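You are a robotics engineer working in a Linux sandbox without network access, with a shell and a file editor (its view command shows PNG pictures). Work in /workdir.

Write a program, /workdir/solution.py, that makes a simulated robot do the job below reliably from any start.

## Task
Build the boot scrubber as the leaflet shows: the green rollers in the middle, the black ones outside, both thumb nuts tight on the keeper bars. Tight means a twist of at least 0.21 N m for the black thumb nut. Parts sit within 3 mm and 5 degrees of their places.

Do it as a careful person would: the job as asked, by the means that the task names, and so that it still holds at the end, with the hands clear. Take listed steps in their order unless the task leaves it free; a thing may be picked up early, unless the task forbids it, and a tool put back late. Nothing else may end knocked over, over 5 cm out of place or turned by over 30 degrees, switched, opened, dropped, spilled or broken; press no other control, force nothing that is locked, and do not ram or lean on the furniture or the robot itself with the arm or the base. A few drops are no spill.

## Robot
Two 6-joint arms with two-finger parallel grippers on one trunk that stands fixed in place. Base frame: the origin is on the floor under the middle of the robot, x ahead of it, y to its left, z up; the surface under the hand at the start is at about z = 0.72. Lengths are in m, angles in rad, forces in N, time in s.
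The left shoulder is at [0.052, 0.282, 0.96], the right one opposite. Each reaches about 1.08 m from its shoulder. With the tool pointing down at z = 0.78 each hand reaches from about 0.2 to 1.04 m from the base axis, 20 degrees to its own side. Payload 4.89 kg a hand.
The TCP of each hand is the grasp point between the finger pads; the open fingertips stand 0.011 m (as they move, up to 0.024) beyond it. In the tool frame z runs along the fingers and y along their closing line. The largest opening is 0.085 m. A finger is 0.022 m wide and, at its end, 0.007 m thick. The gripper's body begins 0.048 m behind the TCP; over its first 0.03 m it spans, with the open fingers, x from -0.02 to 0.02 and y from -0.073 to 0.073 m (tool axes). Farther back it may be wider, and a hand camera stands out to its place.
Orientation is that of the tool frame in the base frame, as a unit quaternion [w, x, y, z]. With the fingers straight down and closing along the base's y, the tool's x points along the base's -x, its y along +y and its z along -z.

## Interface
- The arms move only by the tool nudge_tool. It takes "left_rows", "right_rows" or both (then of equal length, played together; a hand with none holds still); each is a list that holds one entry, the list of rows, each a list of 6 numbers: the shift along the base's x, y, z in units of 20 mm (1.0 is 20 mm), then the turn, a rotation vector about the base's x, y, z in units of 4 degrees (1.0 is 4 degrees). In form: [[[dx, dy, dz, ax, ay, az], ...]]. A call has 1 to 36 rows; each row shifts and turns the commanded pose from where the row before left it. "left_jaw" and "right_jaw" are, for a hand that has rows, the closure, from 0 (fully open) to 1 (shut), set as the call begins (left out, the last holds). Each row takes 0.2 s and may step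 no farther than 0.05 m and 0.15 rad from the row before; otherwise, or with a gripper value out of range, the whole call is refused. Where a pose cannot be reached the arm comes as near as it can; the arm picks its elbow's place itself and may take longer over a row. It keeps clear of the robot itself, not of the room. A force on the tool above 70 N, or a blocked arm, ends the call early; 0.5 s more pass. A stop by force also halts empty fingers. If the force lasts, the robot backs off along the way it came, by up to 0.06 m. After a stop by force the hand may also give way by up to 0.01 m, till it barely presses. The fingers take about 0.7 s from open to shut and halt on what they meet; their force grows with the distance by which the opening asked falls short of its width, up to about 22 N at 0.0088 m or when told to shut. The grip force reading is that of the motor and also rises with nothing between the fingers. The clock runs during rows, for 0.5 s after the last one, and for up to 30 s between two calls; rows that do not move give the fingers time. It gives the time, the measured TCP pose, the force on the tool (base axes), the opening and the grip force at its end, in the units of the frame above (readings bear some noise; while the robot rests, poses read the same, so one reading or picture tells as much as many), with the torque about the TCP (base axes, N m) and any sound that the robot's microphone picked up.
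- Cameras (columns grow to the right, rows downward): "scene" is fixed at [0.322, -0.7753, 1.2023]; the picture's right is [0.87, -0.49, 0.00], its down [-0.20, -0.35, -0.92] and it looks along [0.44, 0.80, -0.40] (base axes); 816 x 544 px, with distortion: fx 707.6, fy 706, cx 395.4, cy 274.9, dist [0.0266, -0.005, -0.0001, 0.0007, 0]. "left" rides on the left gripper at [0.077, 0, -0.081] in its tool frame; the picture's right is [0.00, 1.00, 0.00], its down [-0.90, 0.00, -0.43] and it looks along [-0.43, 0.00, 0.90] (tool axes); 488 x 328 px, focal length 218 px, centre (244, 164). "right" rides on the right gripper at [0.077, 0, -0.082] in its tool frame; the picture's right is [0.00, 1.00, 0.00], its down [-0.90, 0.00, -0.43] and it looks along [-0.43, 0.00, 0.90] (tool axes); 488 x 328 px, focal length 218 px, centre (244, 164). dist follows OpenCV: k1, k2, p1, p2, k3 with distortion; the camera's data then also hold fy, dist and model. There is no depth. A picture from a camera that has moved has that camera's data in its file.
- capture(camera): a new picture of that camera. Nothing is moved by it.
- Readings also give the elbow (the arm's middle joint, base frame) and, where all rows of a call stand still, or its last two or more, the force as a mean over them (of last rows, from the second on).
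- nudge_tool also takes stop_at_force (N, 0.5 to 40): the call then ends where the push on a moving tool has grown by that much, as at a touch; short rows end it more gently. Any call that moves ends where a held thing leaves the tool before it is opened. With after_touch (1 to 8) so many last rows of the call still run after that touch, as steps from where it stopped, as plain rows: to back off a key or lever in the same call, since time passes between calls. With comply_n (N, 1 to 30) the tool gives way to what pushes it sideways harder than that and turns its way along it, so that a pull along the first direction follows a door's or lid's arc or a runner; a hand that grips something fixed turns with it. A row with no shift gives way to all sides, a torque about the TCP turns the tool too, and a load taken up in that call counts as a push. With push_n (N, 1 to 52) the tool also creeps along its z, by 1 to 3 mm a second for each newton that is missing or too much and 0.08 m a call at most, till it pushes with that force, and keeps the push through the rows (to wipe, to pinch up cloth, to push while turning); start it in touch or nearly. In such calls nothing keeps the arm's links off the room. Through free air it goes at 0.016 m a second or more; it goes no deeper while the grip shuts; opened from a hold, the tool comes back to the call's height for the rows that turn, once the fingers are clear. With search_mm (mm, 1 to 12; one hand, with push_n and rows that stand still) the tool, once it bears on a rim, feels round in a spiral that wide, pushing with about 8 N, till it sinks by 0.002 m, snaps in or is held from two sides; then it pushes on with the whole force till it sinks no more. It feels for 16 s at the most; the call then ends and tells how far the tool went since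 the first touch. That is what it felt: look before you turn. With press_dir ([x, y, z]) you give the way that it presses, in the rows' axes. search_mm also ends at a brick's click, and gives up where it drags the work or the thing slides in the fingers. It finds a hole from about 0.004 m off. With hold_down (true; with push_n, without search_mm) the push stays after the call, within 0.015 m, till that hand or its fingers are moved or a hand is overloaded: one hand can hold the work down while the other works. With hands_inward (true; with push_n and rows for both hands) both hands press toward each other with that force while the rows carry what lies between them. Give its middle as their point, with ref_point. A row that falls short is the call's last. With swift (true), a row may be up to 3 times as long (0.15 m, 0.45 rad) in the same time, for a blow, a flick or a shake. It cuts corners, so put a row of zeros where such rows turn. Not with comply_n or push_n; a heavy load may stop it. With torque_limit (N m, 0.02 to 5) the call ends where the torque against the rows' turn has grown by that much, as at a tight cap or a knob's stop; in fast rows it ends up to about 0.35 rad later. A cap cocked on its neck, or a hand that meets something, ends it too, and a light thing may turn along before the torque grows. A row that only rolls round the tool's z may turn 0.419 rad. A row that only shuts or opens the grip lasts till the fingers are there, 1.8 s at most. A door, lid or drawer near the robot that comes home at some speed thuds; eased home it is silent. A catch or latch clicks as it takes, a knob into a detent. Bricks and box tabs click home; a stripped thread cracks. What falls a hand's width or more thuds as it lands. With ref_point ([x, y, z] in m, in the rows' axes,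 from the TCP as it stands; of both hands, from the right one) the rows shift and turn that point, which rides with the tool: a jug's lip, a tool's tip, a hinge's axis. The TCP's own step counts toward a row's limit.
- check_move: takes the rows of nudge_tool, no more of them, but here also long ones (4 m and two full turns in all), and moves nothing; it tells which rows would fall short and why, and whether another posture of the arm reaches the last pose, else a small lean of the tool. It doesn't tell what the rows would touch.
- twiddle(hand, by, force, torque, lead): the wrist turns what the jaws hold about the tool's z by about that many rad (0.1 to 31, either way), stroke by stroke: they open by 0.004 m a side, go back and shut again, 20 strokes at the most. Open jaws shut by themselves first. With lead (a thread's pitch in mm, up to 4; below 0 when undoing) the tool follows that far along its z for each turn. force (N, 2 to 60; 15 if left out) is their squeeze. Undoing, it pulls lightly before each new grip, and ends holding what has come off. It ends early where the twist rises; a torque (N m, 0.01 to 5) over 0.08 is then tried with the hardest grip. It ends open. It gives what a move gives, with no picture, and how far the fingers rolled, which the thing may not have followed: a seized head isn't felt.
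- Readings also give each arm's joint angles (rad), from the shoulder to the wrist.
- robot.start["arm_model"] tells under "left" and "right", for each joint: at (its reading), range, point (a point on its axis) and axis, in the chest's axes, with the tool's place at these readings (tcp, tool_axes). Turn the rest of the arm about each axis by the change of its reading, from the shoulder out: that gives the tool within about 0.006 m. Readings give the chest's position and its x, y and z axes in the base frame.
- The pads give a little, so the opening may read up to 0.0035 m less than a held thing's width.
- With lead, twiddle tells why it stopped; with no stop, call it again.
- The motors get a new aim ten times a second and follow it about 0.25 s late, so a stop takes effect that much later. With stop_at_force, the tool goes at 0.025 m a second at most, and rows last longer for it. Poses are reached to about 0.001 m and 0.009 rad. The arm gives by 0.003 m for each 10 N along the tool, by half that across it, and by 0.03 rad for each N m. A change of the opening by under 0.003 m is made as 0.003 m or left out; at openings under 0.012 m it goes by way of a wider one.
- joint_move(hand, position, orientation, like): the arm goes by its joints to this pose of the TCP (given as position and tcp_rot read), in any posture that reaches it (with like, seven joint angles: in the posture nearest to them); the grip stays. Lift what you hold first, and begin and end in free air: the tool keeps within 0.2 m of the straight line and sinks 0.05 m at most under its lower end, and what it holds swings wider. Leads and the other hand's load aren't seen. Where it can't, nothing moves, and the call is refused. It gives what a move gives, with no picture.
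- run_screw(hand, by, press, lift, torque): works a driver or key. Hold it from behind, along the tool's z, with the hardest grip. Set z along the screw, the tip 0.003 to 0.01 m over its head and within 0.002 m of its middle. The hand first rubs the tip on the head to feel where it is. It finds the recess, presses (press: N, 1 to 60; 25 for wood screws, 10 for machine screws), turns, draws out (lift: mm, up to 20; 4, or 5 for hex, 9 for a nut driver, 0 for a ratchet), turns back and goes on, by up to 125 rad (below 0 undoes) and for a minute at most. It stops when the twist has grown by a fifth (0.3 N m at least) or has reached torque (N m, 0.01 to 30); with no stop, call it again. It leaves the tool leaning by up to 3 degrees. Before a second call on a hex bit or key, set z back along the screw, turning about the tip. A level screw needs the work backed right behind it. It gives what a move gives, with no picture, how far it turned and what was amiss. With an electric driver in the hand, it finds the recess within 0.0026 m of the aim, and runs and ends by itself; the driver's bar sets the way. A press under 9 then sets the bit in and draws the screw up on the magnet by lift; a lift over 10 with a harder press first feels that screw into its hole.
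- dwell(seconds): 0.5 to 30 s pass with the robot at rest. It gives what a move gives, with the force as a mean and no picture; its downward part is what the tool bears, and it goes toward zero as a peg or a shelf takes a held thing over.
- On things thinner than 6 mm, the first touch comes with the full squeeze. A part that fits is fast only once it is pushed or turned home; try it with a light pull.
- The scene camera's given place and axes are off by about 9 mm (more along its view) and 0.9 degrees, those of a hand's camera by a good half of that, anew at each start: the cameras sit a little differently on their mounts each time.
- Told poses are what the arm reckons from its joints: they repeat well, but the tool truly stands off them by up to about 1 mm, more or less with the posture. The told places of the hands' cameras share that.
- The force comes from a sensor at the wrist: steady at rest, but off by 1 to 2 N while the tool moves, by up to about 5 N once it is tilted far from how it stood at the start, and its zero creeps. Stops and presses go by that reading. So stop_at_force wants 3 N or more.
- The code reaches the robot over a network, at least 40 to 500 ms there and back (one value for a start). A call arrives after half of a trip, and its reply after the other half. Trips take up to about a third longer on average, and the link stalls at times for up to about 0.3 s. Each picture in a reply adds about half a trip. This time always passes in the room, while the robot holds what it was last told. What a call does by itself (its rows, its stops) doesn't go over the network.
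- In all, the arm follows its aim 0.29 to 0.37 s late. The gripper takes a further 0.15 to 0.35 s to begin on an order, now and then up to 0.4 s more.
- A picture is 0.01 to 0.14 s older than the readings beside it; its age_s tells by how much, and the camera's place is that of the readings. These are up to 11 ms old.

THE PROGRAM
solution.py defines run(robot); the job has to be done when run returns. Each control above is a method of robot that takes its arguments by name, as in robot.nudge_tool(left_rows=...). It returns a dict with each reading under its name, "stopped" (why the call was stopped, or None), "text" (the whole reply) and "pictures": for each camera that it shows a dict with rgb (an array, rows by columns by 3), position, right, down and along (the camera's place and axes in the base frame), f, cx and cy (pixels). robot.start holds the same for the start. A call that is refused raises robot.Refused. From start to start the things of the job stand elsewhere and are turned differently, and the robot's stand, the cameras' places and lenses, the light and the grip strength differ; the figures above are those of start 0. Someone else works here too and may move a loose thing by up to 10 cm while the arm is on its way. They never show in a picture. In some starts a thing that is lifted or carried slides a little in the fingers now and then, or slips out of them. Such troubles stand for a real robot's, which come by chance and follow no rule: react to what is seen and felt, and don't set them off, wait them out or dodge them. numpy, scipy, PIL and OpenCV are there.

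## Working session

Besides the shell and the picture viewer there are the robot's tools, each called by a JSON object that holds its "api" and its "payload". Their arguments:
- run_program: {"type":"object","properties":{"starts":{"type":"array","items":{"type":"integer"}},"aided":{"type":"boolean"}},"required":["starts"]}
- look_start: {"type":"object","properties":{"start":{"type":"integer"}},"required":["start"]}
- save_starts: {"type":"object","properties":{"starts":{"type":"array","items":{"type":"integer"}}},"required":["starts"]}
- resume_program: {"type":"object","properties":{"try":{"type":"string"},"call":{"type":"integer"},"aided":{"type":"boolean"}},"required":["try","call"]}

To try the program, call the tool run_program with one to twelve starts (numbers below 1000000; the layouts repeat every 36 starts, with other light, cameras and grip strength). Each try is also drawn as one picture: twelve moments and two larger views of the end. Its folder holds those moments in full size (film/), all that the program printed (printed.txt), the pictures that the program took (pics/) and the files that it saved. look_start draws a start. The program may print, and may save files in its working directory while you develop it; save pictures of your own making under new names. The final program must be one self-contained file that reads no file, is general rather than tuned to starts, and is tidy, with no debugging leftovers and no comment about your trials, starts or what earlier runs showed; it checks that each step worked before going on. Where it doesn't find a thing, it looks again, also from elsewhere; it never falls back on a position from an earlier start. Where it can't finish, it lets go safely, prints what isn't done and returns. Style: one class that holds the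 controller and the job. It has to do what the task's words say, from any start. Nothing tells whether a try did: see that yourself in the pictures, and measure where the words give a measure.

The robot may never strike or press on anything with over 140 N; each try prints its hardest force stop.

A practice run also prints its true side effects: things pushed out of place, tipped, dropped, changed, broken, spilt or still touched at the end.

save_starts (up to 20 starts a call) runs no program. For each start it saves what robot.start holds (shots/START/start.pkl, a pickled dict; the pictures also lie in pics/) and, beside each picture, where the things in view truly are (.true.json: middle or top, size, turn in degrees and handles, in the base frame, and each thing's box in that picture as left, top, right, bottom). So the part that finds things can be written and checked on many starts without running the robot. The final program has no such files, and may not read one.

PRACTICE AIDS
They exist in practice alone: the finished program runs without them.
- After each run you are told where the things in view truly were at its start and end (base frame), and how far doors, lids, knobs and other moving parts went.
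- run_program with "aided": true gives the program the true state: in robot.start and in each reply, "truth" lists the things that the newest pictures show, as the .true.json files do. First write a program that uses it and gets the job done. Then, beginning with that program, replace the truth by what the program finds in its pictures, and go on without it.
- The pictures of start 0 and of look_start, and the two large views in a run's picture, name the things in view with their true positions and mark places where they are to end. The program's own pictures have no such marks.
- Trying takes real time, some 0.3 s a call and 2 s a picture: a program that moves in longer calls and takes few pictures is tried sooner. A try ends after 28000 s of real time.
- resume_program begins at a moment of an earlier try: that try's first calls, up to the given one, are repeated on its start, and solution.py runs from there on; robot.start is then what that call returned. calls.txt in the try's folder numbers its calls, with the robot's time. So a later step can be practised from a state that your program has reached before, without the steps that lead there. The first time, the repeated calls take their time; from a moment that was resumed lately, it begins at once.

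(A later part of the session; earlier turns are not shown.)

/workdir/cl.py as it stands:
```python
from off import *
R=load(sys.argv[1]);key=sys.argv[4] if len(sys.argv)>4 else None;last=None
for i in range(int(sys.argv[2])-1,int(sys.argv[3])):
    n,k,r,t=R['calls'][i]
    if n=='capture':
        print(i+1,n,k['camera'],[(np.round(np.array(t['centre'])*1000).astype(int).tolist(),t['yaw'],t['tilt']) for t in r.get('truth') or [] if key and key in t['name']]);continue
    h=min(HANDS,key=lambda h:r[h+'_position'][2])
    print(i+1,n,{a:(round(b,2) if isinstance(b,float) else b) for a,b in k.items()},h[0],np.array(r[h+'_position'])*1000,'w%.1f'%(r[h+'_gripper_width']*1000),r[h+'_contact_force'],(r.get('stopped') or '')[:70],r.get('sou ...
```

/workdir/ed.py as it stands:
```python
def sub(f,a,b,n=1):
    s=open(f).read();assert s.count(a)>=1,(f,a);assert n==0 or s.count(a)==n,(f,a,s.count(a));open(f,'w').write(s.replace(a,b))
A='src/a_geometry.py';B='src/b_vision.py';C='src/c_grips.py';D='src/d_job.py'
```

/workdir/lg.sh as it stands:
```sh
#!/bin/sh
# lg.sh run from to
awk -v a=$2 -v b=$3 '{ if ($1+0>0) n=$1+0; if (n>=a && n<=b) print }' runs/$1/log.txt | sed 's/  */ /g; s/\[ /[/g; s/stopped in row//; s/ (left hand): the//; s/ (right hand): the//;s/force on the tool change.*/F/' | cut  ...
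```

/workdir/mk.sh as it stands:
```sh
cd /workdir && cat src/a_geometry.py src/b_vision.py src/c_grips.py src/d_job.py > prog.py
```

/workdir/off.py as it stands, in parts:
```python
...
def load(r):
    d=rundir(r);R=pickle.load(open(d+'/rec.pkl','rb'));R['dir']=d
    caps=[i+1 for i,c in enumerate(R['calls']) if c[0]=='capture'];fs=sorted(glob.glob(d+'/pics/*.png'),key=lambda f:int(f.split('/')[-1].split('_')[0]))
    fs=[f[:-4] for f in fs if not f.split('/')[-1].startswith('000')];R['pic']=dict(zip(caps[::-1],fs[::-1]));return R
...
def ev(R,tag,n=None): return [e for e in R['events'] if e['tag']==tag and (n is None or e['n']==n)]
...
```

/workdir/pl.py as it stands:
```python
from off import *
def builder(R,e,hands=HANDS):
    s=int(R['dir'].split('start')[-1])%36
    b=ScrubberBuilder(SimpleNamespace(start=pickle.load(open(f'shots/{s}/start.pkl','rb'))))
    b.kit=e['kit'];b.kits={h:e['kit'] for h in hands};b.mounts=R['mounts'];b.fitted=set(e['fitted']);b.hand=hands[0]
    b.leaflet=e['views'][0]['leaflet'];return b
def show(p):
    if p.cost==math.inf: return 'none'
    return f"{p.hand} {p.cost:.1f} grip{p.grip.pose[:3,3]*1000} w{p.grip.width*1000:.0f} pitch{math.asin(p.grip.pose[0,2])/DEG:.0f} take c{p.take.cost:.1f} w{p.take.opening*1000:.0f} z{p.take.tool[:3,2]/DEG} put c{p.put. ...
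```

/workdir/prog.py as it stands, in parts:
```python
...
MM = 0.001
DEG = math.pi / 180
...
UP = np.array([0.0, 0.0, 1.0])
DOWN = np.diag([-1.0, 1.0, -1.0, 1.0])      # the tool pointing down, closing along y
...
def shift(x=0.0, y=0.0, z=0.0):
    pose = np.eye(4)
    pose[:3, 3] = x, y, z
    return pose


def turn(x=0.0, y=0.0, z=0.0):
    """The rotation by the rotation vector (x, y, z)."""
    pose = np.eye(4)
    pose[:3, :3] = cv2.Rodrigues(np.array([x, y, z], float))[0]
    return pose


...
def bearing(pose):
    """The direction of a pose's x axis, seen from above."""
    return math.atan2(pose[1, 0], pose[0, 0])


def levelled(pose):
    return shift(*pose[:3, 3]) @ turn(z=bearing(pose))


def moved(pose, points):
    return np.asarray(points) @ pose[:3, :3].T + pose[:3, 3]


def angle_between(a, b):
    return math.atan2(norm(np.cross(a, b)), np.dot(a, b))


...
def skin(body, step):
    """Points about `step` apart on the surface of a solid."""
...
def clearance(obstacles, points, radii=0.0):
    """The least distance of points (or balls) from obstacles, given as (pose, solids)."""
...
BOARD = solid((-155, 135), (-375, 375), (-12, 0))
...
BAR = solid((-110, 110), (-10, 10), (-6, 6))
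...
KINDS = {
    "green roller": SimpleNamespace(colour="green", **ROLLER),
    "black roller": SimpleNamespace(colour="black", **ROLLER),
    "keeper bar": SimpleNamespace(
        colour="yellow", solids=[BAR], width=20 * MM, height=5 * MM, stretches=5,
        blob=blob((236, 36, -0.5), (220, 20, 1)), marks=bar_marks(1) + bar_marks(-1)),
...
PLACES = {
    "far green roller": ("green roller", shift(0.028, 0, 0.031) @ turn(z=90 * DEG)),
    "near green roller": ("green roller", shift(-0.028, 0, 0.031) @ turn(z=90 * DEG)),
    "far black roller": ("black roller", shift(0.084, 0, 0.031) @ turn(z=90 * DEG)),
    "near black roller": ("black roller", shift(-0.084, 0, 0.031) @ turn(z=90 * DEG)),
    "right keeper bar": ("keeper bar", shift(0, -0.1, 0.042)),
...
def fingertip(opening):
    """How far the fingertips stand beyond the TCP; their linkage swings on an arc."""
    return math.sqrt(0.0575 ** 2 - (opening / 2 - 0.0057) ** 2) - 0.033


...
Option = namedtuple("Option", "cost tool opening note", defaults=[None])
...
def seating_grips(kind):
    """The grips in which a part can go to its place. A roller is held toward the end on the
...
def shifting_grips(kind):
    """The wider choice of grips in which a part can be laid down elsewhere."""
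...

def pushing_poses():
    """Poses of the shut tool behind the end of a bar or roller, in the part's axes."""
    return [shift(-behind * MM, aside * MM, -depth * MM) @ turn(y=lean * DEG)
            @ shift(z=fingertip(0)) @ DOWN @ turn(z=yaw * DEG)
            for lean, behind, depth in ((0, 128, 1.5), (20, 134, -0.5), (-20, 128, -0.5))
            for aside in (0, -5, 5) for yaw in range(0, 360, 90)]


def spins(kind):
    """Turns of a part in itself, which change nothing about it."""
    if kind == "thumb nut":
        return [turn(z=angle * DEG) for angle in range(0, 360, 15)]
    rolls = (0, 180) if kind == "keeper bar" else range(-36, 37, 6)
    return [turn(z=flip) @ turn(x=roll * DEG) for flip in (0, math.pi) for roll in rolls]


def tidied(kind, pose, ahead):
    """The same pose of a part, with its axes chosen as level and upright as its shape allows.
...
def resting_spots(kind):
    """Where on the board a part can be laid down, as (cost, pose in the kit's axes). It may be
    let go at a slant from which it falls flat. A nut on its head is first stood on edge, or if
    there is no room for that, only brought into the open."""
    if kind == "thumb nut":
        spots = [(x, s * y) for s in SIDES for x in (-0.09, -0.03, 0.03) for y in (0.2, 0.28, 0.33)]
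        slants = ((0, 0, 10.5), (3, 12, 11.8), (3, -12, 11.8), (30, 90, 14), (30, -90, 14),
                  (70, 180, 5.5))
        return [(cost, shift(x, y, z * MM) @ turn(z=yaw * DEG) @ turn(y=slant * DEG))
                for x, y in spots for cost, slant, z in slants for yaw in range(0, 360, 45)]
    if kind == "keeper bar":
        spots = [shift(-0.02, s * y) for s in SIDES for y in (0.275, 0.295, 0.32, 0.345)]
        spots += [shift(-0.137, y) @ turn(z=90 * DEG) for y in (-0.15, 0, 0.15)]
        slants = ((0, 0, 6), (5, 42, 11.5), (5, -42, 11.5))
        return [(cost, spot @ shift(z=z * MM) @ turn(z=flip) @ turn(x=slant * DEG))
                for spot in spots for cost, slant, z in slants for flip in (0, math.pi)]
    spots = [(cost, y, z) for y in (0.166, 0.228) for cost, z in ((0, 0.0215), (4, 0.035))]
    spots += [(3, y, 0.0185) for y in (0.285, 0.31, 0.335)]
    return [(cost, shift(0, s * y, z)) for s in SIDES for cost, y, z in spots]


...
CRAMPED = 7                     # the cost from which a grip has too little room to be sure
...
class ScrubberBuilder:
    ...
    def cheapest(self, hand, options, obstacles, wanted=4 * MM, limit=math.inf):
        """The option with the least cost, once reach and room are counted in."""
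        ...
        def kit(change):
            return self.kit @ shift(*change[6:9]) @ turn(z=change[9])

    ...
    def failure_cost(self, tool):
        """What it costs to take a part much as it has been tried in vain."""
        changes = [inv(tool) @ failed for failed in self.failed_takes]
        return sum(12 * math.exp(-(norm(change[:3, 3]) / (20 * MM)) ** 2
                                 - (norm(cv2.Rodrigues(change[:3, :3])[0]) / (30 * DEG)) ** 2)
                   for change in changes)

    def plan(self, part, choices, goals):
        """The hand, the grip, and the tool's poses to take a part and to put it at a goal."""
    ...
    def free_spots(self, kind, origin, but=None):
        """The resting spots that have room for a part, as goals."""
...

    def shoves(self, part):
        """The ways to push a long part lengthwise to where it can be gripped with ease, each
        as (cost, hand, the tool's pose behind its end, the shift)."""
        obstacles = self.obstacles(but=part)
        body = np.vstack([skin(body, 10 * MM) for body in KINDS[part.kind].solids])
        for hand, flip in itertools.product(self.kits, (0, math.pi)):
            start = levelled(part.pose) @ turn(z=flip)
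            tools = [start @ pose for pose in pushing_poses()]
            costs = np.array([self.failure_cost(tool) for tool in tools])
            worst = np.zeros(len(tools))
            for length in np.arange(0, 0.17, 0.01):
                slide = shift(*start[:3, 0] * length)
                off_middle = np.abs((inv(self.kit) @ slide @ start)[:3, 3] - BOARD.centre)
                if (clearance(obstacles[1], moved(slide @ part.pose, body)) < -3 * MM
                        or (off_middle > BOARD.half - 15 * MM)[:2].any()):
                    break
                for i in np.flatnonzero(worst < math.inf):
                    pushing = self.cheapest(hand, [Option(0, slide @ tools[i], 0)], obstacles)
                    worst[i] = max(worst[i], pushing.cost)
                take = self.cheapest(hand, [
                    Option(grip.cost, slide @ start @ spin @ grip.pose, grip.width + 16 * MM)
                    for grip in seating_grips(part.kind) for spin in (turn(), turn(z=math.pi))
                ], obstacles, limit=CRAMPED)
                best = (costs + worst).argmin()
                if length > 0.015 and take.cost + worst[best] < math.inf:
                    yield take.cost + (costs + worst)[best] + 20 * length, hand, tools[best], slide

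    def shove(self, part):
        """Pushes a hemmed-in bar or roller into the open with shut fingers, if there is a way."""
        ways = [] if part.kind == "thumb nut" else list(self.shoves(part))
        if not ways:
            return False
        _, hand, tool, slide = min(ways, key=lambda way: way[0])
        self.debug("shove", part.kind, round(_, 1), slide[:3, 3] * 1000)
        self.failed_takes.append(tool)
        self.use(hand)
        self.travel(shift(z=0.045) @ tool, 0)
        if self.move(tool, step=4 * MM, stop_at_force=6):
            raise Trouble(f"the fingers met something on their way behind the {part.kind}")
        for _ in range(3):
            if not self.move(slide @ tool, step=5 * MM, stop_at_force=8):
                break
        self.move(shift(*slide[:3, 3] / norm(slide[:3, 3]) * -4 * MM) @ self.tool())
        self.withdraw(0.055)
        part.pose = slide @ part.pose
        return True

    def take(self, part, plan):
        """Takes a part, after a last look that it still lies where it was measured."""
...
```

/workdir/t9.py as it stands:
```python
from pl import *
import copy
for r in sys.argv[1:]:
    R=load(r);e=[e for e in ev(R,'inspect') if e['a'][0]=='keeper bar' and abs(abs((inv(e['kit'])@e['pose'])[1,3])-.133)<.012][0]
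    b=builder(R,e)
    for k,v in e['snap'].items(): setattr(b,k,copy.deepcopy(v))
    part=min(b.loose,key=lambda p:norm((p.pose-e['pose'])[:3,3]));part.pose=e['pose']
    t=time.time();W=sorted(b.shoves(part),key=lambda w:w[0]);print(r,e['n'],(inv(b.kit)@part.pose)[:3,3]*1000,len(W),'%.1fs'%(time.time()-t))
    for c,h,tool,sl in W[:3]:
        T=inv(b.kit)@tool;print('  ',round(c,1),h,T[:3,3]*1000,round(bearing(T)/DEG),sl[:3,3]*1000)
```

```bash
cd /workdir && sh lg.sh 032_start38 545 700 170 | grep -v "sits\|follow\|leaflet"; echo; sh lg.sh 032_start70 500 720 170 | grep -v "sits\|follow\|leaflet"
```

```text
546 t1248 l held thumb nut m0.93 n37 d[0.1 0.1 0.1][0. 0.2 0. ] err[-0.1 -0. 0.3] tilt 0/4 other 0.94 [0.1 0.1 0.2] 0 start err[-0.2 -0.1 0.2] tilt 0/4
548 DROP hover thumb nut [19.4 115.4 102.3]
548 >> Trying again: chaos.
570 t1289 r survey th[47 -364 6]s1.93; th[57 149 5]s1.37; th[-4 112 5]s0.91
580 t1320 r inspect thumb nut m0.93 n142 d[-0. 0. -0.][-0.1 0.1 0. ] share 0.93 err[-0.2 -0.5 1.4] tilt 178/180
584 t1336 r pre thumb nut m0.97 n35 d[-0.6 -0.9 0. ][-0. -0. -0.] share 0.91 err[-0.8 0.4 1.3] tilt 178/180
 plan 42.4 grip[-12.5 0. -20.2] pitch53 take c7.2 w44 lean52 put c35.3 w37 lean37 None
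592 >> A thumb nut was laid handier.
602 t1379 r inspect thumb nut m0.95 n105 d[-0. -0. -0.][0.1 0. 0. ] share 0.87 err[0.5 -0.9 1.3] tilt 90/90
605 t1389 r pre thumb nut m0.97 n40 d[0.1 0.5 0.1][-0. 0. 0.] share 0.88 err[0.6 -0.3 1.1] tilt 90/90
 plan 30.0 grip[-17.9 0. 0. ] pitch90 take c0.0 w44 lean0 put c30.0 w37 lean0 None
613 >> A thumb nut was laid handier.
623 t1426 r inspect thumb nut m0.95 n105 d[-0. 0. 0.][0.2 -0.1 0. ] share 0.87 err[0.4 -0.7 1.3] tilt 90/90
626 t1435 r pre thumb nut m0.96 n40 d[0.4 0.3 -0. ][0. 0. -0.] share 0.87 err[0.4 -0.4 0.9] tilt 90/90
 plan 30.0 grip[-17.9 0. 0. ] pitch90 take c0.0 w44 lean0 put c30.0 w37 lean0 None
634 >> A thumb nut was laid handier.
644 t1473 r inspect thumb nut m0.90 n105 d[-0. -0. 0.][0. -0. 0.] share 0.87 err[0.5 -0.4 1.5] tilt 91/90
647 t1482 r pre thumb nut m0.95 n39 d[0.1 0.3 0.1][0. 0. 0.] share 0.85 err[0.6 -0.2 1.3] tilt 91/90
 plan 30.0 grip[-17.9 0. 0. ] pitch90 take c0.0 w44 lean1 put c30.0 w37 lean0 None
655 >> A thumb nut was laid handier.
665 t1519 r inspect thumb nut m0.94 n105 d[0. -0. 0.][0.1 -0.3 0. ] share 0.87 err[-0.1 -0.4 0.9] tilt 90/90
668 t1529 r pre thumb nut m0.96 n40 d[0.3 0.4 0. ][0. 0. -0.] share 0.85 err[-0.1 -0.1 0.7] tilt 90/90
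 plan 30.0 grip[-17.9 0. 0. ] pitch90 take c0.0 w44 lean0 put c30.0 w37 lean0 None
676 >> A thumb nut was laid handier.
686 t1566 r inspect thumb nut m0.93 n105 d[0. -0. 0.][0.1 -0.1 0. ] share 0.88 err[0.1 -0.7 0.8] tilt 91/90
689 t1575 r pre thumb nut m0.97 n40 d[0.2 0.6 0. ][-0. 0. -0.] share 0.87 err[0.2 -0.1 0.6] tilt 91/90
 plan 30.0 grip[-17.9 0. 0. ] pitch90 take c0.0 w44 lean1 put c30.0 w37 lean0 None
697 >> A thumb nut was laid handier.

502 t1255 l inspect thumb nut m0.89 n137 d[0.1 -0. -0. ][-0.8 -1.9 0. ] share 0.91 err[0.3 -0.6 1.4] tilt 3/0
505 t1263 l pre thumb nut m0.97 n34 d[0. 0.1 -0. ][-0. 0. 0.] share 0.93 err[0.3 -0.4 1.4] tilt 3/0
 plan 0.8 grip[0. 0. 17.9] pitch0 take c0.0 w44 lean3 put c0.8 w37 lean0 left thumb nut
513 DROP carry thumb nut [-4.1 291. 102.1]
513 >> Trying again: chaos.
536 t1333 l survey th[-9 322 9]s1.98; th[79 -409 0]s1.84; th[-16 130 55]s0.72
545 t1359 l inspect thumb nut m0.93 n146 d[-0. -0. -0.][1.1 -3.2 0. ] share 0.91 err[0.8 -0.4 1.5] tilt 2/0
548 t1367 l pre thumb nut m0.97 n34 d[-0.3 -0.1 -0.1][0. 0. 0.] share 0.90 err[0.6 -0.5 1.5] tilt 2/0
 plan 0.7 grip[0. 0. 17.9] pitch0 take c0.0 w44 lean2 put c0.7 w37 lean0 left thumb nut
553 >> Trying again: the fingers did not close on the thumb nut.
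577 t1433 l survey th[88 313 8]s1.98; th[79 -409 -0]s1.83; th[-10 130 55]s0.68
587 t1464 l inspect thumb nut m0.94 n145 d[0. -0. 0.1][-1.5 -3.5 0. ] share 0.89 err[-0. -0. 2.1] tilt 3/0
590 t1472 l pre thumb nut m0.95 n34 d[0. -0.2 -0.1][0. 0. 0.] share 0.89 err[0. -0.3 2. ] tilt 3/0
 plan 0.7 grip[0. 0. 17.9] pitch0 take c0.0 w44 lean3 put c0.7 w37 lean0 left thumb nut
597 t1491 l held thumb nut m0.94 n35 d[1.7 -0.1 -1.6][-0. 1.5 0. ] err[1.4 -0.4 0.7] tilt 1/3 other 0.95 [1.9 -0.2 -1.9] 2 start err[-0.1 0.1 2.3] tilt 0/3
600 DROP hover thumb nut [5.9 106.8 103.1]
600 >> Trying again: chaos.
623 t1553 l survey th[17 160 5]s1.71; th[78 -409 0]s1.83
634 t1583 l inspect thumb nut m0.93 n143 d[0. -0. 0.][0.1 0.1 0. ] share 0.94 err[-0.2 0.4 1.7] tilt 180/180
638 t1602 l pre thumb nut m0.96 n33 d[0.4 -1.5 0.2][0. 0. -0.] share 0.89 err[0.3 1.9 1.5] tilt 180/180
 plan 42.6 grip[-12.5 0. -20.2] pitch53 take c7.3 w44 lean53 put c35.3 w37 lean37 None
646 >> A thumb nut was laid handier.
655 t1643 l inspect thumb nut m0.90 n105 d[0. 0. 0.][0.2 -0.2 0. ] share 0.86 err[0.6 0.3 1.6] tilt 90/90
658 t1652 l pre thumb nut m0.91 n38 d[0.3 -0.1 0.1][-0. -0. 0.] share 0.89 err[0.7 0.1 1.2] tilt 90/90
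 plan 30.1 grip[-17.9 0. 0. ] pitch90 take c0.0 w44 lean0 put c30.0 w37 lean0 None
666 >> A thumb nut was laid handier.
675 t1688 l inspect thumb nut m0.90 n105 d[-0.1 0. -0. ][0. -0. 0.] share 0.85 err[0.3 -0.1 1.5] tilt 90/90
678 t1698 l pre thumb nut m0.91 n38 d[0.1 -0.1 0.2][-0. -0. 0.] share 0.89 err[0.6 -0.2 1.4] tilt 90/90
 plan 30.1 grip[-17.9 0. 0. ] pitch90 take c0.0 w44 lean0 put c30.0 w37 lean0 None
686 >> A thumb nut was laid handier.
695 t1732 l inspect thumb nut m0.92 n105 d[0. -0. -0.][-0.1 -0.1 0. ] share 0.85 err[-0.1 0.4 0.9] tilt 90/90
698 t1742 l pre thumb nut m0.91 n38 d[0.6 -0.2 0.1][-0. -0. 0.] share 0.88 err[-0. 0.2 0.4] tilt 90/90
 plan 30.1 grip[-17.9 0. 0. ] pitch90 take c0.0 w44 lean0 put c30.0 w37 lean0 None
706 >> A thumb nut was laid handier.
715 t1777 l inspect thumb nut m0.89 n105 d[-0. -0. -0.][-0. -0.1 0. ] share 0.86 err[0.3 0.4 1.1] tilt 90/90
718 t1787 l pre thumb nut m0.90 n38 d[0.3 -0.1 0.2][-0. -0. 0.] share 0.88 err[0.5 0.3 0.8] tilt 90/90
 plan 30.1 grip[-17.9 0. 0. ] pitch90 take c0.0 w44 lean0 put c30.0 w37 lean0 None
```

```bash
cd /workdir && sh lg.sh 032_start65 375 560 170 | grep -v "sits\|follow\|leaflet"; python3 cl.py 032_start65 384 388 keeper; cat t6.py
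```

```text
379 t795 r survey ke[1 -290 4]s1.88; ke[-21 132 6]s1.40; th[-17 337 11]s1.98; th[6 -353 10]s1.87; th[90 114 5]s0.84
385 t816 r inspect keeper bar m0.87 n390 d[-0.1 -0.2 0.1][-2.6 -0.2 -0. ] share 0.83 err[0.3 -0.5 -1. ] dyaw -0.4 tilt 0/0
385 t816 r shove keeper bar 13.1 [-109.6 -8.9 0. ]
388 >> Trying again: the fingers met something on their way behind the keeper bar.
411 t895 r survey ke[0 -290 5]s1.89; ke[-21 132 5]s1.40; th[-17 337 12]s1.98; th[5 -353 11]s1.87; th[88 114 5]s0.87
417 t911 r inspect keeper bar m0.90 n392 d[-0.1 0.1 0.1][0.5 -0.1 -0. ] share 0.82 err[0.5 -0.3 -0.3] dyaw -0.4 tilt 0/0
417 t911 r shove keeper bar 22.2 [-109.6 -8.9 0. ]
420 >> Trying again: the fingers met something on their way behind the keeper bar.
443 t988 r survey ke[0 -290 4]s1.87; ke[-22 133 5]s1.39; th[-17 337 11]s1.98; th[5 -353 10]s1.89; th[88 114 5]s0.83
449 t1004 r inspect keeper bar m0.89 n393 d[-0.1 -0.2 0. ][-2.8 -0.2 0. ] share 0.83 err[-0. -0.2 -0.2] dyaw -0.3 tilt 0/0
449 t1004 r shove keeper bar 27.1 [-109.6 -9. 0. ]
452 >> Trying again: the fingers met something on their way behind the keeper bar.
475 t1080 r survey ke[0 -290 5]s1.89; ke[-22 133 5]s1.41; th[-18 337 10]s1.98; th[6 -353 10]s1.88; th[88 114 5]s0.82
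481 t1096 r inspect keeper bar m0.90 n392 d[-0.1 0.1 0.1][0.6 -0.1 -0. ] share 0.84 err[-0. -0.3 -0.6] dyaw -0.3 tilt 0/0
481 t1096 r shove keeper bar 32.7 [-109.6 -9. 0. ]
484 >> Trying again: the fingers met something on their way behind the keeper bar.
507 t1174 r survey ke[1 -290 4]s1.87; ke[-21 133 5]s1.40; th[-17 337 11]s1.98; th[6 -353 10]s1.87
513 t1190 r inspect keeper bar m0.88 n389 d[-0.1 0.1 0.1][1.2 -0.1 -0.1] share 0.84 err[-0.1 -0. -0.5] dyaw -0.4 tilt 0/0
517 t1220 l pre keeper bar m0.85 n178 d[0.2 -0.3 0.5][0. -0. 0.1] share 0.95 err[0.2 -0.3 0. ] dyaw -0.3 tilt 0/0
 plan 22.4 grip[44. 0. 22.5] pitch-10 take c12.9 w25 lean10 put c0.5 w29 lean10 left keeper bar
524 t1231 l held keeper bar m0.94 n126 d[-0.3 -0.3 -0.9][0. 0.2 -0.1] err[0.4 0.2 -0.1] dyaw -0.1 tilt 0/1 other 0.94 [-0.3 -0.3 -1. ] 0 start err[0.8 0.5 0.8] dyaw 0.0 t
529 t1238 l entry left keeper bar
530 t1244 l insert keeper bar h0.2 F[-0.6, -0.2, -0.2] T[0.04, -0.1, 0.01] w20.1 g31.4  22 F
530 t1244 l seated left keeper bar
548 t1282 r inspect keeper bar m0.83 n378 d[-0.1 -0.7 -0.3][-10.3 -0.1 0. ] share 0.88 err[-0.2 -0.9 -1.1] dyaw 0.1 tilt 0/0
551 t1290 r pre keeper bar m0.98 n192 d[0.2 0.6 0.2][-0. 0.1 -0. ] share 0.92 err[0. -0.3 -1. ] dyaw 0.1 tilt 0/0
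 plan 0.6 grip[0. 0. 20.8] pitch0 take c0.0 w36 lean0 put c0.6 w29 lean0 right keeper bar
557 >> Trying again: the keeper bar slipped out of the fingers.
384 dwell {'seconds': 0.5} r [751.6  99.7 871.8] w84.7 [-0.8, -0.6, -0.1]  
385 capture right [([752, 122, 738], -85.0, 0), ([773, -300, 738], -90.0, 0)]
386 nudge_tool {'right_jaw': 0.0} r [ 449.2 -310.  1029.9] w84.7 [-0.4, 0.2, -0.4]  
387 nudge_tool {'stop_at_force': 9, 'left_jaw': 1.0} l [879.4 126.  805.4] w0.0 [-0.2, -0.6, -0.6]  
388 nudge_tool {'stop_at_force': 6} l [880.7 126.1 780. ] w0.0 [-0.3, -2.3, -0.2] stopped in row 9 (left hand): the force on the tool changed by as much 
from pl import *
R=load(sys.argv[1]);e=ev(R,'survey')[-1]
for m in e['views']: m['leaflet']=None
vs=views(R,e);b=builder(R,e);b.leaflet=None;b.find_bystanders(vs);print((inv(b.kit)@b.leaflet)[:3,3]*1000,b.spot_parts([]),b.sits_well('left thumb nut',[]),b.follow_kit([],b.frame_marks()))
b.fitted={k for k in PLACES if 'nut' not in k}
for x,y,z,t in[(10,140,5.5,180),(45,-167,5.5,180),(0,-132,5.5,180),(70,-128,5.5,180),(-75,130,5.5,180),(75,200,5.5,180),(-30,200,5.5,180),(30,-280,5.5,180),(100,400,-6.5,180),(170,-300,-6.5,180),(128,0,5.5,180),(-135,0,5.5,180),(30,280,14,90),(10,132,14,90),(0,-132,10.5,0),(100,-129,10.5,0),(152,100,-1.5,0)]:
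  for yaw in((0,90,180,270) if t==90 else (0,)):
    part=SimpleNamespace(kind='thumb nut',pose=b.kit@shift(x*MM,y*MM,z*MM)@turn(z=yaw*DEG)@turn(y=t*DEG),score=2);b.loose=[part];t0=time.time()
    p=b.plan(part,seating_grips(part.kind),b.seats(part)) if t==0 else SimpleNamespace(cost=math.inf)
    if p.cost==math.inf: p=b.plan(part,shifting_grips(part.kind),b.free_spots(part.kind,part.pose[:3,3],part))
    print((x,y,t,yaw),show(p),'' if p.cost==math.inf else '-> %s tilt %.0f'%((inv(b.kit)@p.put.note[0])[:2,3]*1000,angle_between(p.put.note[0][:3,2],UP)/DEG),'%.0fs'%(time.time()-t0),flush=True)
```

```bash
cd /workdir && python3 - <<'E'
from ed import *
s=open(D).read();a=s.index('    def shoves(self, part):');b=s.index('    def shove(self, part):')
s=s[:a]+'''    def shoves(self, part):
        """The ways to push a long part lengthwise to where it can be gripped with ease, each as
        (cost, hand, the tool's pose behind its end, the shift). One that lies nearly square to
        the kit is pushed squarely, along the walls that hem it in."""
        obstacles = self.obstacles(but=part)
        body = np.vstack([skin(body, 10 * MM) for body in KINDS[part.kind].solids])
        skew = math.remainder(bearing(part.pose) - bearing(self.kit), math.pi / 2)
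        squared = turn(z=-skew * (abs(skew) < 10 * DEG))
        for hand, flip in itertools.product(self.kits, (0, math.pi)):
            level = levelled(part.pose) @ turn(z=flip)
            end = level @ shift(x=-BAR.half[0]) @ squared
            pushes = [Option(cost + self.failure_cost(end @ pose), end @ pose, 0)
                      for cost, pose in pushing_poses()]
            worst = np.zeros(len(pushes))
            for length in np.arange(0, 0.17, 0.01):
                slide = shift(*end[:3, 0] * length)
                off_middle = np.abs((inv(self.kit) @ slide @ level)[:3, 3] - BOARD.centre)
                if (clearance(obstacles[1], moved(slide @ part.pose, body)) < -4 * MM
                        or (off_middle > BOARD.half - 15 * MM)[:2].any()):
                    break
                for i in np.flatnonzero(worst < math.inf):
                    there = pushes[i]._replace(tool=slide @ pushes[i].tool)
                    worst[i] = max(worst[i], self.cheapest(hand, [there], obstacles).cost)
                takes = [Option(grip.cost, slide @ level @ spin @ grip.pose, grip.width + 16 * MM)
                         for grip in seating_grips(part.kind) for spin in (turn(), turn(z=math.pi))]
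                cost = worst.min() + self.cheapest(hand, takes, obstacles, limit=CRAMPED).cost
                if length > 0.015 and cost < math.inf:
                    yield cost + 20 * length, hand, pushes[worst.argmin()].tool, slide

'''+s[b:]
open(D,'w').write(s)
s=open(C).read();a=s.index('def pushing_poses():');b=s.index('def spins(kind):')
s=s[:a]+'''def pushing_poses():
    """The shut tool behind a part, as (cost, pose in the axes of the part's end)."""
    return [(abs(aside) / 5, shift(-behind * MM, aside * MM, rise * MM) @ turn(y=lean * DEG)
             @ shift(z=fingertip(0)) @ DOWN @ turn(z=yaw * DEG))
            for lean, behind, rise in ((0, 18, -1.5), (20, 24, 0.5), (-20, 18, 0.5))
            for aside in (0, -4, 4, -8, 8) for yaw in range(0, 360, 90)]


'''+s[b:]
open(C,'w').write(s)
sub(C,'''    let go at a slant from which it falls flat. A nut on its head is first stood on edge, or if
    there is no room for that, only brought into the open."""''','''    let go at a slant from which it falls flat. A nut on its head is first stood on edge, best
    with its head toward the robot, or if there is no room for that, only brought into the open."""''')
sub(C,'''        slants = ((0, 0, 10.5), (3, 12, 11.8), (3, -12, 11.8), (30, 90, 14), (30, -90, 14),
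                  (70, 180, 5.5))
        return [(cost, shift(x, y, z * MM) @ turn(z=yaw * DEG) @ turn(y=slant * DEG))
                for x, y in spots for cost, slant, z in slants for yaw in range(0, 360, 45)]
''','''        slants = ((0, 0, 10.5), (3, 12, 11.8), (3, -12, 11.8), (30, 90, 14), (30, -90, 14),
                  (80, 180, 5.5))
        poses = [(cost, shift(x, y, z * MM) @ turn(z=yaw * DEG) @ turn(y=slant * DEG))
                 for x, y in spots for cost, slant, z in slants for yaw in range(0, 360, 45)]
        return [(cost + (abs(pose[2, 2]) < 0.5) * (6 * (1 + pose[0, 2]) ** 2 + 30 * pose[0, 3]),
                 pose) for cost, pose in poses]
''')
E
sh mk.sh; python3 t9.py 028_start44 028_start46 028_start53 027_start65 032_start65 ; cat > t11.py <<'E'
from pl import *
import copy
for r in sys.argv[1:]:
  R=load(r);e=ev(R,'survey')[-1];b=builder(R,e)
  for k,v in e['snap'].items(): setattr(b,k,copy.deepcopy(v))
  b.fitted={k for k in PLACES if 'nut' not in k};b.failed_takes=[];print(r,b.kit[:2,3]*1000)
  for x,y,z,t,yaw in[(47,-364,5.5,180,0),(17,160,5.5,180,0),(150,-200,-6.5,180,0),(30,280,14,90,0),(30,-200,14,90,0),(10,132,14,90,90),(60,-132,14,90,0),(120,420,2,90,0)]:
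    pose=b.kit@shift(x*MM,y*MM,z*MM)@turn(z=yaw*DEG)@turn(y=t*DEG);o=f'{x,y,t,yaw}';t0=time.time()
    for step in range(6):
        part=SimpleNamespace(kind='thumb nut',pose=tidied('thumb nut',pose,b.kit[:3,0]),score=2);b.loose=[part]
        if angle_between(pose[:3,2],UP)<15*DEG: o+=' OK';break
        p=b.plan(part,shifting_grips(part.kind),b.free_spots(part.kind,part.pose[:3,3],part))
        if p.cost==math.inf: o+=' STUCK';break
        pose=p.put.note[0];L=inv(b.kit)@pose;o+=f' >{p.hand[0]} c{p.cost:.0f}/{p.take.cost:.0f} ({L[0,3]*1000:.0f},{L[1,3]*1000:.0f}) t{angle_between(L[:3,2],UP)/DEG:.0f} az{math.atan2(L[1,2],L[0,2])/DEG:.0f}'
    print('  ',o,'%.0fs'%(time.time()-t0),flush=True)
E
(python3 t11.py 032_start38 > o1.txt &  python3 t11.py 032_start70 > o2.txt; wait); cat o1.txt o2.txt
```

```text
028_start44 335 [ -21.6 -131.1    6. ] 9 5.3s
   2.5 right [ 106.4 -131.8   28.7] -90 [-110.     0.2    0. ]
   4.1 right [ 106.4 -131.8   28.7] -90 [-90.    0.2   0. ]
   4.3 right [ 106.4 -131.8   28.7] -90 [-100.     0.2    0. ]
028_start46 367 [ 21.6 131.3   5.9] 15 7.9s
   3.4 left [149.6 131.6  28.7] 90 [-150.     0.4    0. ]
   3.6 left [149.6 131.6  28.7] 90 [-160.     0.4    0. ]
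   4.6 left [-106.4  131.    28.7] 90 [90.  -0.2  0. ]
028_start53 363 [-14.1 135.1   5.1] 13 8.1s
   4.1 left [113.9 131.2  27.8] 90 [-120.    -0.1    0. ]
   4.2 left [113.9 131.2  27.8] 90 [-110.    -0.1    0. ]
   4.9 right [111.6 131.2  28.3] -90 [-120.    -0.1    0. ]
027_start65 518 [-27.5 135.3   5.8] 12 7.1s
   4.8 left [ 98.2 134.7  29.1] 90 [-100.    3.    0.]
   4.9 right [ 98.2 130.7  29.1] -90 [-100.    3.    0.]
   5.0 left [ 98.2 134.7  29.1] 90 [-110.     3.3    0. ]
032_start65 330 [-25.  131.9   5.4] 16 7.4s
   2.4 left [103.  131.7  28.2] 90 [-100.     0.1    0. ]
   2.6 left [103.  131.7  28.2] 90 [-110.     0.1    0. ]
   4.0 left [103.  131.7  28.2] 90 [-80.    0.1   0. ]
032_start38 [873.1 -10.6]
   (47, -364, 180, 0) >r c42/7 (-90,-330) t90 az-135 >r c12/5 (-90,-330) t12 az-180 OK 4s
   (17, 160, 180, 0) >l c43/7 (-90,330) t90 az135 >l c13/3 (-90,330) t12 az90 OK 5s
   (150, -200, 180, 0) >r c85/2 (30,-200) t180 az0 >r c42/7 (-90,-330) t90 az-135 >r c12/5 (-90,-330) t12 az-180 OK 5s
   (30, 280, 90, 0) >l c29/0 (-90,330) t90 az135 >l c13/3 (-90,330) t12 az90 OK 2s
   (30, -200, 90, 0) >r c29/0 (-90,-330) t90 az-135 >r c12/5 (-90,-330) t12 az-180 OK 2s
   (10, 132, 90, 90) >l c13/5 (30,200) t12 az0 OK 3s
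   (60, -132, 90, 0) >r c47/14 (-90,-330) t90 az-135 >r c12/5 (-90,-330) t12 az-180 OK 3s
   (120, 420, 90, 0) STUCK 0s
032_start70 [823.5 -59.9]
   (47, -364, 180, 0) >r c42/7 (-90,-330) t90 az-135 >r c13/5 (-90,-330) t12 az180 OK 5s
   (17, 160, 180, 0) >l c42/7 (-90,330) t90 az135 >l c17/1 (-90,330) t12 az-0 OK 6s
   (150, -200, 180, 0) >r c85/2 (30,-200) t180 az0 >r c42/7 (-90,-330) t90 az-135 >r c13/5 (-90,-330) t12 az180 OK 7s
   (30, 280, 90, 0) >l c18/2 (-90,330) t12 az-0 OK 1s
   (30, -200, 90, 0) >r c18/2 (-90,-330) t12 az-0 OK 1s
   (10, 132, 90, 90) >l c12/5 (30,200) t12 az-0 OK 3s
   (60, -132, 90, 0) >r c47/14 (-90,-330) t90 az-135 >r c13/5 (-90,-330) t12 az180 OK 3s
   (120, 420, 90, 0) STUCK 0s
```

{"api": "run_program", "payload": {"starts": [38,70,40,43,45,47,51,59], "aided": true}}

```text
start 38: the program ran to its end; ended at 2105 s after 794 calls; force stops 0; side effects: none; picture: runs/033_start38/film.png
truly, at the start (base frame, m): black brush roller middle [0.873, 0.156, 0.754], turned 0.0 degrees; green brush roller middle [1.035, 0.073, 0.738], turned -89.0 degrees; green brush roller middle [0.873, -0.176, 0.754], turned 0.0 degrees; black brush roller middle [0.873, -0.238, 0.754], turned 0.0 degrees; yellow keeper bar middle [0.79, 0.303, 0.738], turned -76.0 degrees; yellow keeper bar middle [0.873, -0.3, 0.738], turned -90.0 degrees; black thumb nut middle [0.938, 0.364, 0.74], turned 180.0 degrees; black thumb nut middle [0.908, -0.381, 0.74], turned -88.0 degrees; blue work t-shirt middle [0.955, 0.502, 0.774], its own corners (two of the hem, then the upper outer ends) [[0.994, 0.581, 0.722], [0.953, 0.537, 0.721], [0.901, 0.586, 0.746], [0.937, 0.58, 0.721]], the middle of its top edge [0.947, 0.486, 0.813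], 10% lying open; boot scrubber frame middle [0.873, -0.01, 0.763], turned -90.0 degrees
truly, at the end (base frame, m): black brush roller middle [0.789, -0.01, 0.763], turned -90.0 degrees; green brush roller middle [0.845, -0.01, 0.763], turned -90.0 degrees; green brush roller middle [0.9, -0.011, 0.763], turned 90.0 degrees; black brush roller middle [0.958, -0.011, 0.763], turned 90.0 degrees; yellow keeper bar middle [0.872, 0.09, 0.774], turned -90.0 degrees; yellow keeper bar middle [0.873, -0.111, 0.774], turned -90.0 degrees; black thumb nut middle [0.873, 0.09, 0.788], turned 166.0 degrees; black thumb nut middle [0.873, -0.11, 0.788], turned -51.0 degrees
['201 >> A green roller was laid handier.', '400 >> A keeper bar was pushed into the open.', '453 >> A keeper bar was laid handier.', '697 >> A thumb nut was laid handier.', '718 >> A thumb nut was laid handier.', '738 >> A thumb nut was laid handier.', '794 >> Built; both thumb nuts bore 0.28 N m.'] 8 {'l': 0.28, 'r': 0.28}

start 70: the program ran to its end; ended at 2427 s after 824 calls; force stops 0; side effects: none; picture: runs/033_start70/film.png
truly, at the start (base frame, m): black brush roller middle [0.823, 0.106, 0.754], turned 0.0 degrees; green brush roller middle [0.823, 0.168, 0.754], turned 0.0 degrees; green brush roller middle [0.823, -0.226, 0.754], turned 0.0 degrees; black brush roller middle [1.009, -0.336, 0.738], turned -87.0 degrees; yellow keeper bar middle [0.823, 0.23, 0.738], turned -90.0 degrees; yellow keeper bar middle [0.823, -0.35, 0.738], turned -90.0 degrees; black thumb nut middle [0.803, 0.294, 0.74], turned 29.0 degrees; black thumb nut middle [0.903, -0.469, 0.728], turned -162.0 degrees; blue work t-shirt middle [0.905, 0.452, 0.774], its own corners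 (two of the hem, then the upper outer ends) [[0.944, 0.531, 0.722], [0.903, 0.487, 0.721], [0.851, 0.536, 0.746], [0.887, 0.53, 0.721]], the middle of its top edge [0.897, 0.436, 0.813], 10% lying open; boot scrubber frame middle [0.823, -0.06, 0.763], turned -90.0 degrees; boot scrubber kit board middle [0.813, -0.06, 0.739], turned -90.0 degrees
truly, at the end (base frame, m): black brush roller middle [0.906, -0.061, 0.763], turned 90.0 degrees; green brush roller middle [0.851, -0.061, 0.763], turned -90.0 degrees; green brush roller middle [0.794, -0.061, 0.763], turned 90.0 degrees; black brush roller middle [0.738, -0.06, 0.763], turned -90.0 degrees; yellow keeper bar middle [0.823, 0.04, 0.774], turned -90.0 degrees; yellow keeper bar middle [0.822, -0.16, 0.774], turned -90.0 degrees; black thumb nut middle [0.823, 0.04, 0.788], turned 45.0 degrees; black thumb nut middle [0.822, -0.16, 0.788], turned -160.0 degrees
['401 >> A keeper bar was pushed into the open.', '454 >> A keeper bar was laid handier.', '557 >> A thumb nut was laid handier.', '577 >> A thumb nut was laid handier.', '645 >> A thumb nut was laid handier.', '666 >> A thumb nut was laid handier.', '824 >> Built; both thumb nuts bore 0.28 N m.'] 8 {'r': 0.28, 'l': 0.28}

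start 40: the program ran to its end; ended at 2342 s after 879 calls; force stops 0; side effects: none; picture: runs/033_start40/film.png
truly, at the start (base frame, m): black brush roller middle [0.723, 0.106, 0.754], turned 0.0 degrees; green brush roller middle [0.723, 0.168, 0.754], turned 0.0 degrees; green brush roller middle [0.723, -0.226, 0.754], turned 0.0 degrees; black brush roller middle [0.723, -0.288, 0.754], turned 0.0 degrees; yellow keeper bar middle [0.682, 0.271, 0.738], turned 103.0 degrees; yellow keeper bar middle [0.723, -0.35, 0.738], turned -90.0 degrees; black thumb nut middle [0.842, 0.326, 0.73], turned -100.0 degrees; black thumb nut middle [0.823, -0.458, 0.728], turned -154.0 degrees; boot scrubber frame middle [0.723, -0.06, 0.763], turned -90.0 degrees; boot scrubber kit board middle [0.713, -0.06, 0.739], turned -90.0 degrees
truly, at the end (base frame, m): black brush roller middle [0.804, -0.058, 0.763], turned -90.0 degrees; green brush roller middle [0.692, -0.06, 0.763], turned -90.0 degrees; green brush roller middle [0.748, -0.06, 0.763], turned 90.0 degrees; black brush roller middle [0.637, -0.059, 0.763], turned 90.0 degrees; yellow keeper bar middle [0.72, 0.04, 0.774], turned -89.0 degrees; yellow keeper bar middle [0.721, -0.159, 0.774], turned -90.0 degrees; black thumb nut middle [0.72, 0.04, 0.788], turned 100.0 degrees; black thumb nut middle [0.721, -0.16, 0.788], turned 138.0 degrees
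['497 >> A thumb nut was laid handier.', '597 >> Trying again: the fingers met something on their way to the thumb nut.', '635 >> Trying again: the fingers met something on their way to the thumb nut.', '673 >> Trying again: the fingers met something on their way to the thumb nut.', '719 >> A thumb nut was laid handier.', '739 >> A thumb nut was laid handier.', '759 >> A thumb nut was laid handier.'] 8 {'r': 0.28, 'l': 0.28}

start 43: the program ran to its end; ended at 1849 s after 717 calls; force stops 0; side effects: none; picture: runs/033_start43/film.png
truly, at the start (base frame, m): black brush roller middle [0.723, 0.156, 0.754], turned 0.0 degrees; green brush roller middle [0.723, 0.218, 0.754], turned 0.0 degrees; green brush roller middle [0.878, -0.47, 0.739], turned 7.0 degrees; black brush roller middle [0.723, -0.238, 0.754], turned 0.0 degrees; yellow keeper bar middle [0.723, 0.28, 0.738], turned -90.0 degrees; yellow keeper bar middle [0.734, -0.288, 0.738], turned 89.0 degrees; black thumb nut middle [0.857, 0.325, 0.74], turned 44.0 degrees; black thumb nut middle [0.724, -0.421, 0.728], turned -48.0 degrees; blue work t-shirt middle [0.805, 0.502, 0.774], its own corners (two of the hem, then the upper outer ends) [[0.844, 0.581, 0.722], [0.803, 0.538, 0.721], [0.751, 0.586, 0.746], [0.787, 0.58, 0.721]], the middle of its top edge [0.797, 0.486, 0.813], 10% lying open; boot scrubber frame middle [0.723, -0.01, 0.763], turned -90.0 degrees; boot scrubber kit board middle [0.713, -0.01, 0.739], turned -90.0 degrees
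truly, at the end (base frame, m): black brush roller middle [0.807, -0.01, 0.763], turned -90.0 degrees; green brush roller middle [0.695, -0.01, 0.763], turned -90.0 degrees; green brush roller middle [0.752, -0.01, 0.763], turned 90.0 degrees; black brush roller middle [0.64, -0.01, 0.763], turned 90.0 degrees; yellow keeper bar middle [0.723, 0.09, 0.774], turned -90.0 degrees; yellow keeper bar middle [0.723, -0.11, 0.774], turned 90.0 degrees; black thumb nut middle [0.723, 0.09, 0.788], turned 64.0 degrees; black thumb nut middle [0.723, -0.11, 0.788], turned -53.0 degrees
['391 >> A keeper bar was laid handier.', '443 >> A keeper bar was pushed into the open.', '597 >> A thumb nut was laid handier.', '617 >> A thumb nut was laid handier.', '717 >> Built; both thumb nuts bore 0.28 N m.'] 8 {'r': 0.28, 'l': 0.28}

start 45: the program ran to its end; ended at 2175 s after 739 calls; force stops 0; side effects: none; picture: runs/033_start45/film.png
truly, at the start (base frame, m): black brush roller middle [0.773, 0.106, 0.754], turned 0.0 degrees; green brush roller middle [0.773, 0.168, 0.754], turned 0.0 degrees; green brush roller middle [0.773, -0.226, 0.754], turned 0.0 degrees; black brush roller middle [0.773, -0.288, 0.754], turned 0.0 degrees; yellow keeper bar middle [0.695, 0.268, 0.738], turned 60.0 degrees; yellow keeper bar middle [0.773, -0.35, 0.738], turned -90.0 degrees; black thumb nut middle [0.923, 0.066, 0.728], turned -76.0 degrees; black thumb nut middle [0.811, -0.407, 0.74], turned 154.0 degrees; blue work t-shirt middle [0.855, 0.452, 0.774], its own corners (two of the hem, then the upper outer ends) [[0.894, 0.531, 0.722], [0.853, 0.487, 0.721], [0.801, 0.536, 0.746], [0.837, 0.53, 0.721]], the middle of its top edge [0.847, 0.436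, 0.813], 10% lying open; boot scrubber frame middle [0.773, -0.06, 0.763], turned -90.0 degrees; boot scrubber kit board middle [0.763, -0.06, 0.739], turned -90.0 degrees
truly, at the end (base frame, m): black brush roller middle [0.857, -0.061, 0.763], turned 90.0 degrees; green brush roller middle [0.745, -0.06, 0.763], turned -90.0 degrees; green brush roller middle [0.801, -0.06, 0.763], turned 90.0 degrees; black brush roller middle [0.688, -0.06, 0.763], turned 90.0 degrees; yellow keeper bar middle [0.772, 0.04, 0.774], turned 89.0 degrees; yellow keeper bar middle [0.773, -0.161, 0.774], turned -90.0 degrees; black thumb nut middle [0.773, 0.04, 0.788], turned 78.0 degrees; black thumb nut middle [0.773, -0.16, 0.788], turned 160.0 degrees
['436 >> A thumb nut was laid handier.', '456 >> A thumb nut was laid handier.', '522 >> A thumb nut was laid handier.', '542 >> A thumb nut was laid handier.', '607 >> A thumb nut was laid handier.', '627 >> A thumb nut was laid handier.', '739 >> Built; both thumb nuts bore 0.28 N m.'] 8 {'l': 0.28, 'r': 0.28}

start 47: the program ran to its end; ended at 2244 s after 760 calls; force stops 0; side effects: none; picture: runs/033_start47/film.png
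truly, at the start (base frame, m): black brush roller middle [0.823, 0.156, 0.754], turned 0.0 degrees; green brush roller middle [0.823, 0.218, 0.754], turned 0.0 degrees; green brush roller middle [0.823, -0.176, 0.754], turned 0.0 degrees; black brush roller middle [0.823, -0.238, 0.754], turned 0.0 degrees; yellow keeper bar middle [0.935, 0.265, 0.738], turned -91.0 degrees; yellow keeper bar middle [0.823, -0.3, 0.738], turned -90.0 degrees; black thumb nut middle [0.869, 0.361, 0.74], turned 25.0 degrees; black thumb nut middle [0.852, -0.344, 0.74], turned 48.0 degrees; boot scrubber frame middle [0.823, -0.01, 0.763], turned -90.0 degrees; boot scrubber kit board middle [0.813, -0.01, 0.739], turned -90.0 degrees; blue work t-shirt middle [0.905, 0.502, 0.774], its own corners (two of the hem, then the upper outer ends) [[0.944, 0.581, 0.722], [0.903, 0.537, 0.721], [0.851, 0.586, 0.746], [0.887, 0.58, 0.721]], the middle of its top edge [0.897, 0.486, 0.813], 10% lying open
truly, at the end (base frame, m): black brush roller middle [0.906, -0.011, 0.763], turned 90.0 degrees; green brush roller middle [0.794, -0.011, 0.763], turned -90.0 degrees; green brush roller middle [0.85, -0.01, 0.763], turned 90.0 degrees; black brush roller middle [0.738, -0.011, 0.763], turned 90.0 degrees; yellow keeper bar middle [0.822, 0.089, 0.774], turned -90.0 degrees; yellow keeper bar middle [0.823, -0.111, 0.774], turned -90.0 degrees; black thumb nut middle [0.823, 0.09, 0.788], turned 92.0 degrees; black thumb nut middle [0.823, -0.11, 0.788], turned 40.0 degrees
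['381 >> A keeper bar was laid handier.', '442 >> A keeper bar was laid handier.', '684 >> A thumb nut was laid handier.', '704 >> A thumb nut was laid handier.', '760 >> Built; both thumb nuts bore 0.28 N m.'] 8 {'r': 0.28, 'l': 0.28}

start 51: the program ran to its end; ended at 2408 s after 888 calls; force stops 0; side effects: none; picture: runs/033_start51/film.png
truly, at the start (base frame, m): black brush roller middle [0.723, 0.156, 0.754], turned 0.0 degrees; green brush roller middle [0.723, 0.218, 0.754], turned 0.0 degrees; green brush roller middle [0.723, -0.176, 0.754], turned 0.0 degrees; black brush roller middle [0.723, -0.238, 0.754], turned 0.0 degrees; yellow keeper bar middle [0.723, 0.28, 0.738], turned -90.0 degrees; yellow keeper bar middle [0.723, -0.3, 0.738], turned -90.0 degrees; black thumb nut middle [0.736, 0.387, 0.734], turned 0.0 degrees; black thumb nut middle [0.801, -0.4, 0.734], turned 2.0 degrees; blue work t-shirt middle [0.805, 0.502, 0.774], its own corners (two of the hem, then the upper outer ends) [[0.844, 0.581, 0.722], [0.803, 0.538, 0.721], [0.751, 0.586, 0.746], [0.787, 0.58, 0.721]], the middle of its top edge [0.797, 0.486, 0.813], 10% lying open; boot scrubber frame middle [0.723, -0.01, 0.763], turned -90.0 degrees; boot scrubber kit board middle [0.713, -0.01, 0.739], turned -90.0 degrees
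truly, at the end (base frame, m): black brush roller middle [0.807, -0.011, 0.763], turned 90.0 degrees; green brush roller middle [0.695, -0.011, 0.763], turned 90.0 degrees; green brush roller middle [0.751, -0.01, 0.763], turned 90.0 degrees; black brush roller middle [0.639, -0.01, 0.763], turned 90.0 degrees; yellow keeper bar middle [0.723, 0.089, 0.774], turned -90.0 degrees; yellow keeper bar middle [0.723, -0.11, 0.774], turned -90.0 degrees; black thumb nut middle [0.723, 0.09, 0.788], turned -109.0 degrees; black thumb nut middle [0.723, -0.11, 0.788], turned -179.0 degrees
['449 >> A thumb nut was laid handier.', '539 >> A thumb nut was laid handier.', '557 >> Trying again: the thumb nut slipped out of the fingers.', '601 >> A thumb nut was laid handier.', '621 >> A thumb nut was laid handier.', '686 >> A thumb nut was laid handier.', '706 >> A thumb nut was laid handier.'] 8 {'r': 0.23, 'l': 0.28}

start 59: the program ran to its end; ended at 2095 s after 774 calls; force stops 0; side effects: none; picture: runs/033_start59/film.png
truly, at the start (base frame, m): black brush roller middle [0.472, 0.551, 0.754], turned 45.0 degrees; green brush roller middle [0.428, 0.595, 0.754], turned 45.0 degrees; green brush roller middle [0.706, 0.316, 0.754], turned 45.0 degrees; black brush roller middle [0.75, 0.272, 0.754], turned 45.0 degrees; yellow keeper bar middle [0.303, 0.589, 0.738], turned -47.0 degrees; yellow keeper bar middle [0.794, 0.228, 0.738], turned -45.0 degrees; black thumb nut middle [0.463, 0.767, 0.73], turned 139.0 degrees; black thumb nut middle [0.911, 0.247, 0.74], turned -132.0 degrees; boot scrubber frame middle [0.589, 0.433, 0.763], turned -45.0 degrees; boot scrubber kit board middle [0.582, 0.426, 0.739], turned -45.0 degrees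; boot scrubber leaflet middle [0.809, 0.638, 0.853], turned -50.0 degrees; blue work t-shirt middle [0.284, 0.854, 0.774], its own corners (two of the hem, then the upper outer ends) [[0.256, 0.937, 0.722], [0.258, 0.877, 0.721], [0.187, 0.875, 0.746], [0.217, 0.896, 0.721]], the middle of its top edge [0.29, 0.837, 0.813], 10% lying open
truly, at the end (base frame, m): black brush roller middle [0.648, 0.493, 0.763], turned -45.0 degrees; green brush roller middle [0.569, 0.413, 0.763], turned -45.0 degrees; green brush roller middle [0.608, 0.453, 0.763], turned -45.0 degrees; black brush roller middle [0.529, 0.374, 0.763], turned -45.0 degrees; yellow keeper bar middle [0.518, 0.503, 0.774], turned -45.0 degrees; yellow keeper bar middle [0.659, 0.362, 0.774], turned -45.0 degrees; black thumb nut middle [0.518, 0.504, 0.788], turned -129.0 degrees; black thumb nut middle [0.66, 0.362, 0.788], turned 51.0 degrees; boot scrubber frame middle [0.589, 0.433, 0.763], turned -45.0 degrees; boot scrubber kit board middle [0.582, 0.426, 0.739], turned -45.0 degrees
['390 >> A keeper bar was pushed into the open.', '496 >> A thumb nut was laid handier.', '516 >> A thumb nut was laid handier.', '579 >> A thumb nut was laid handier.', '697 >> Trying again: the thumb nut slipped out of the fingers.', '774 >> Built; both thumb nuts bore 0.28 N m.'] 8 {'l': 0.28, 'r': 0.28}
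```

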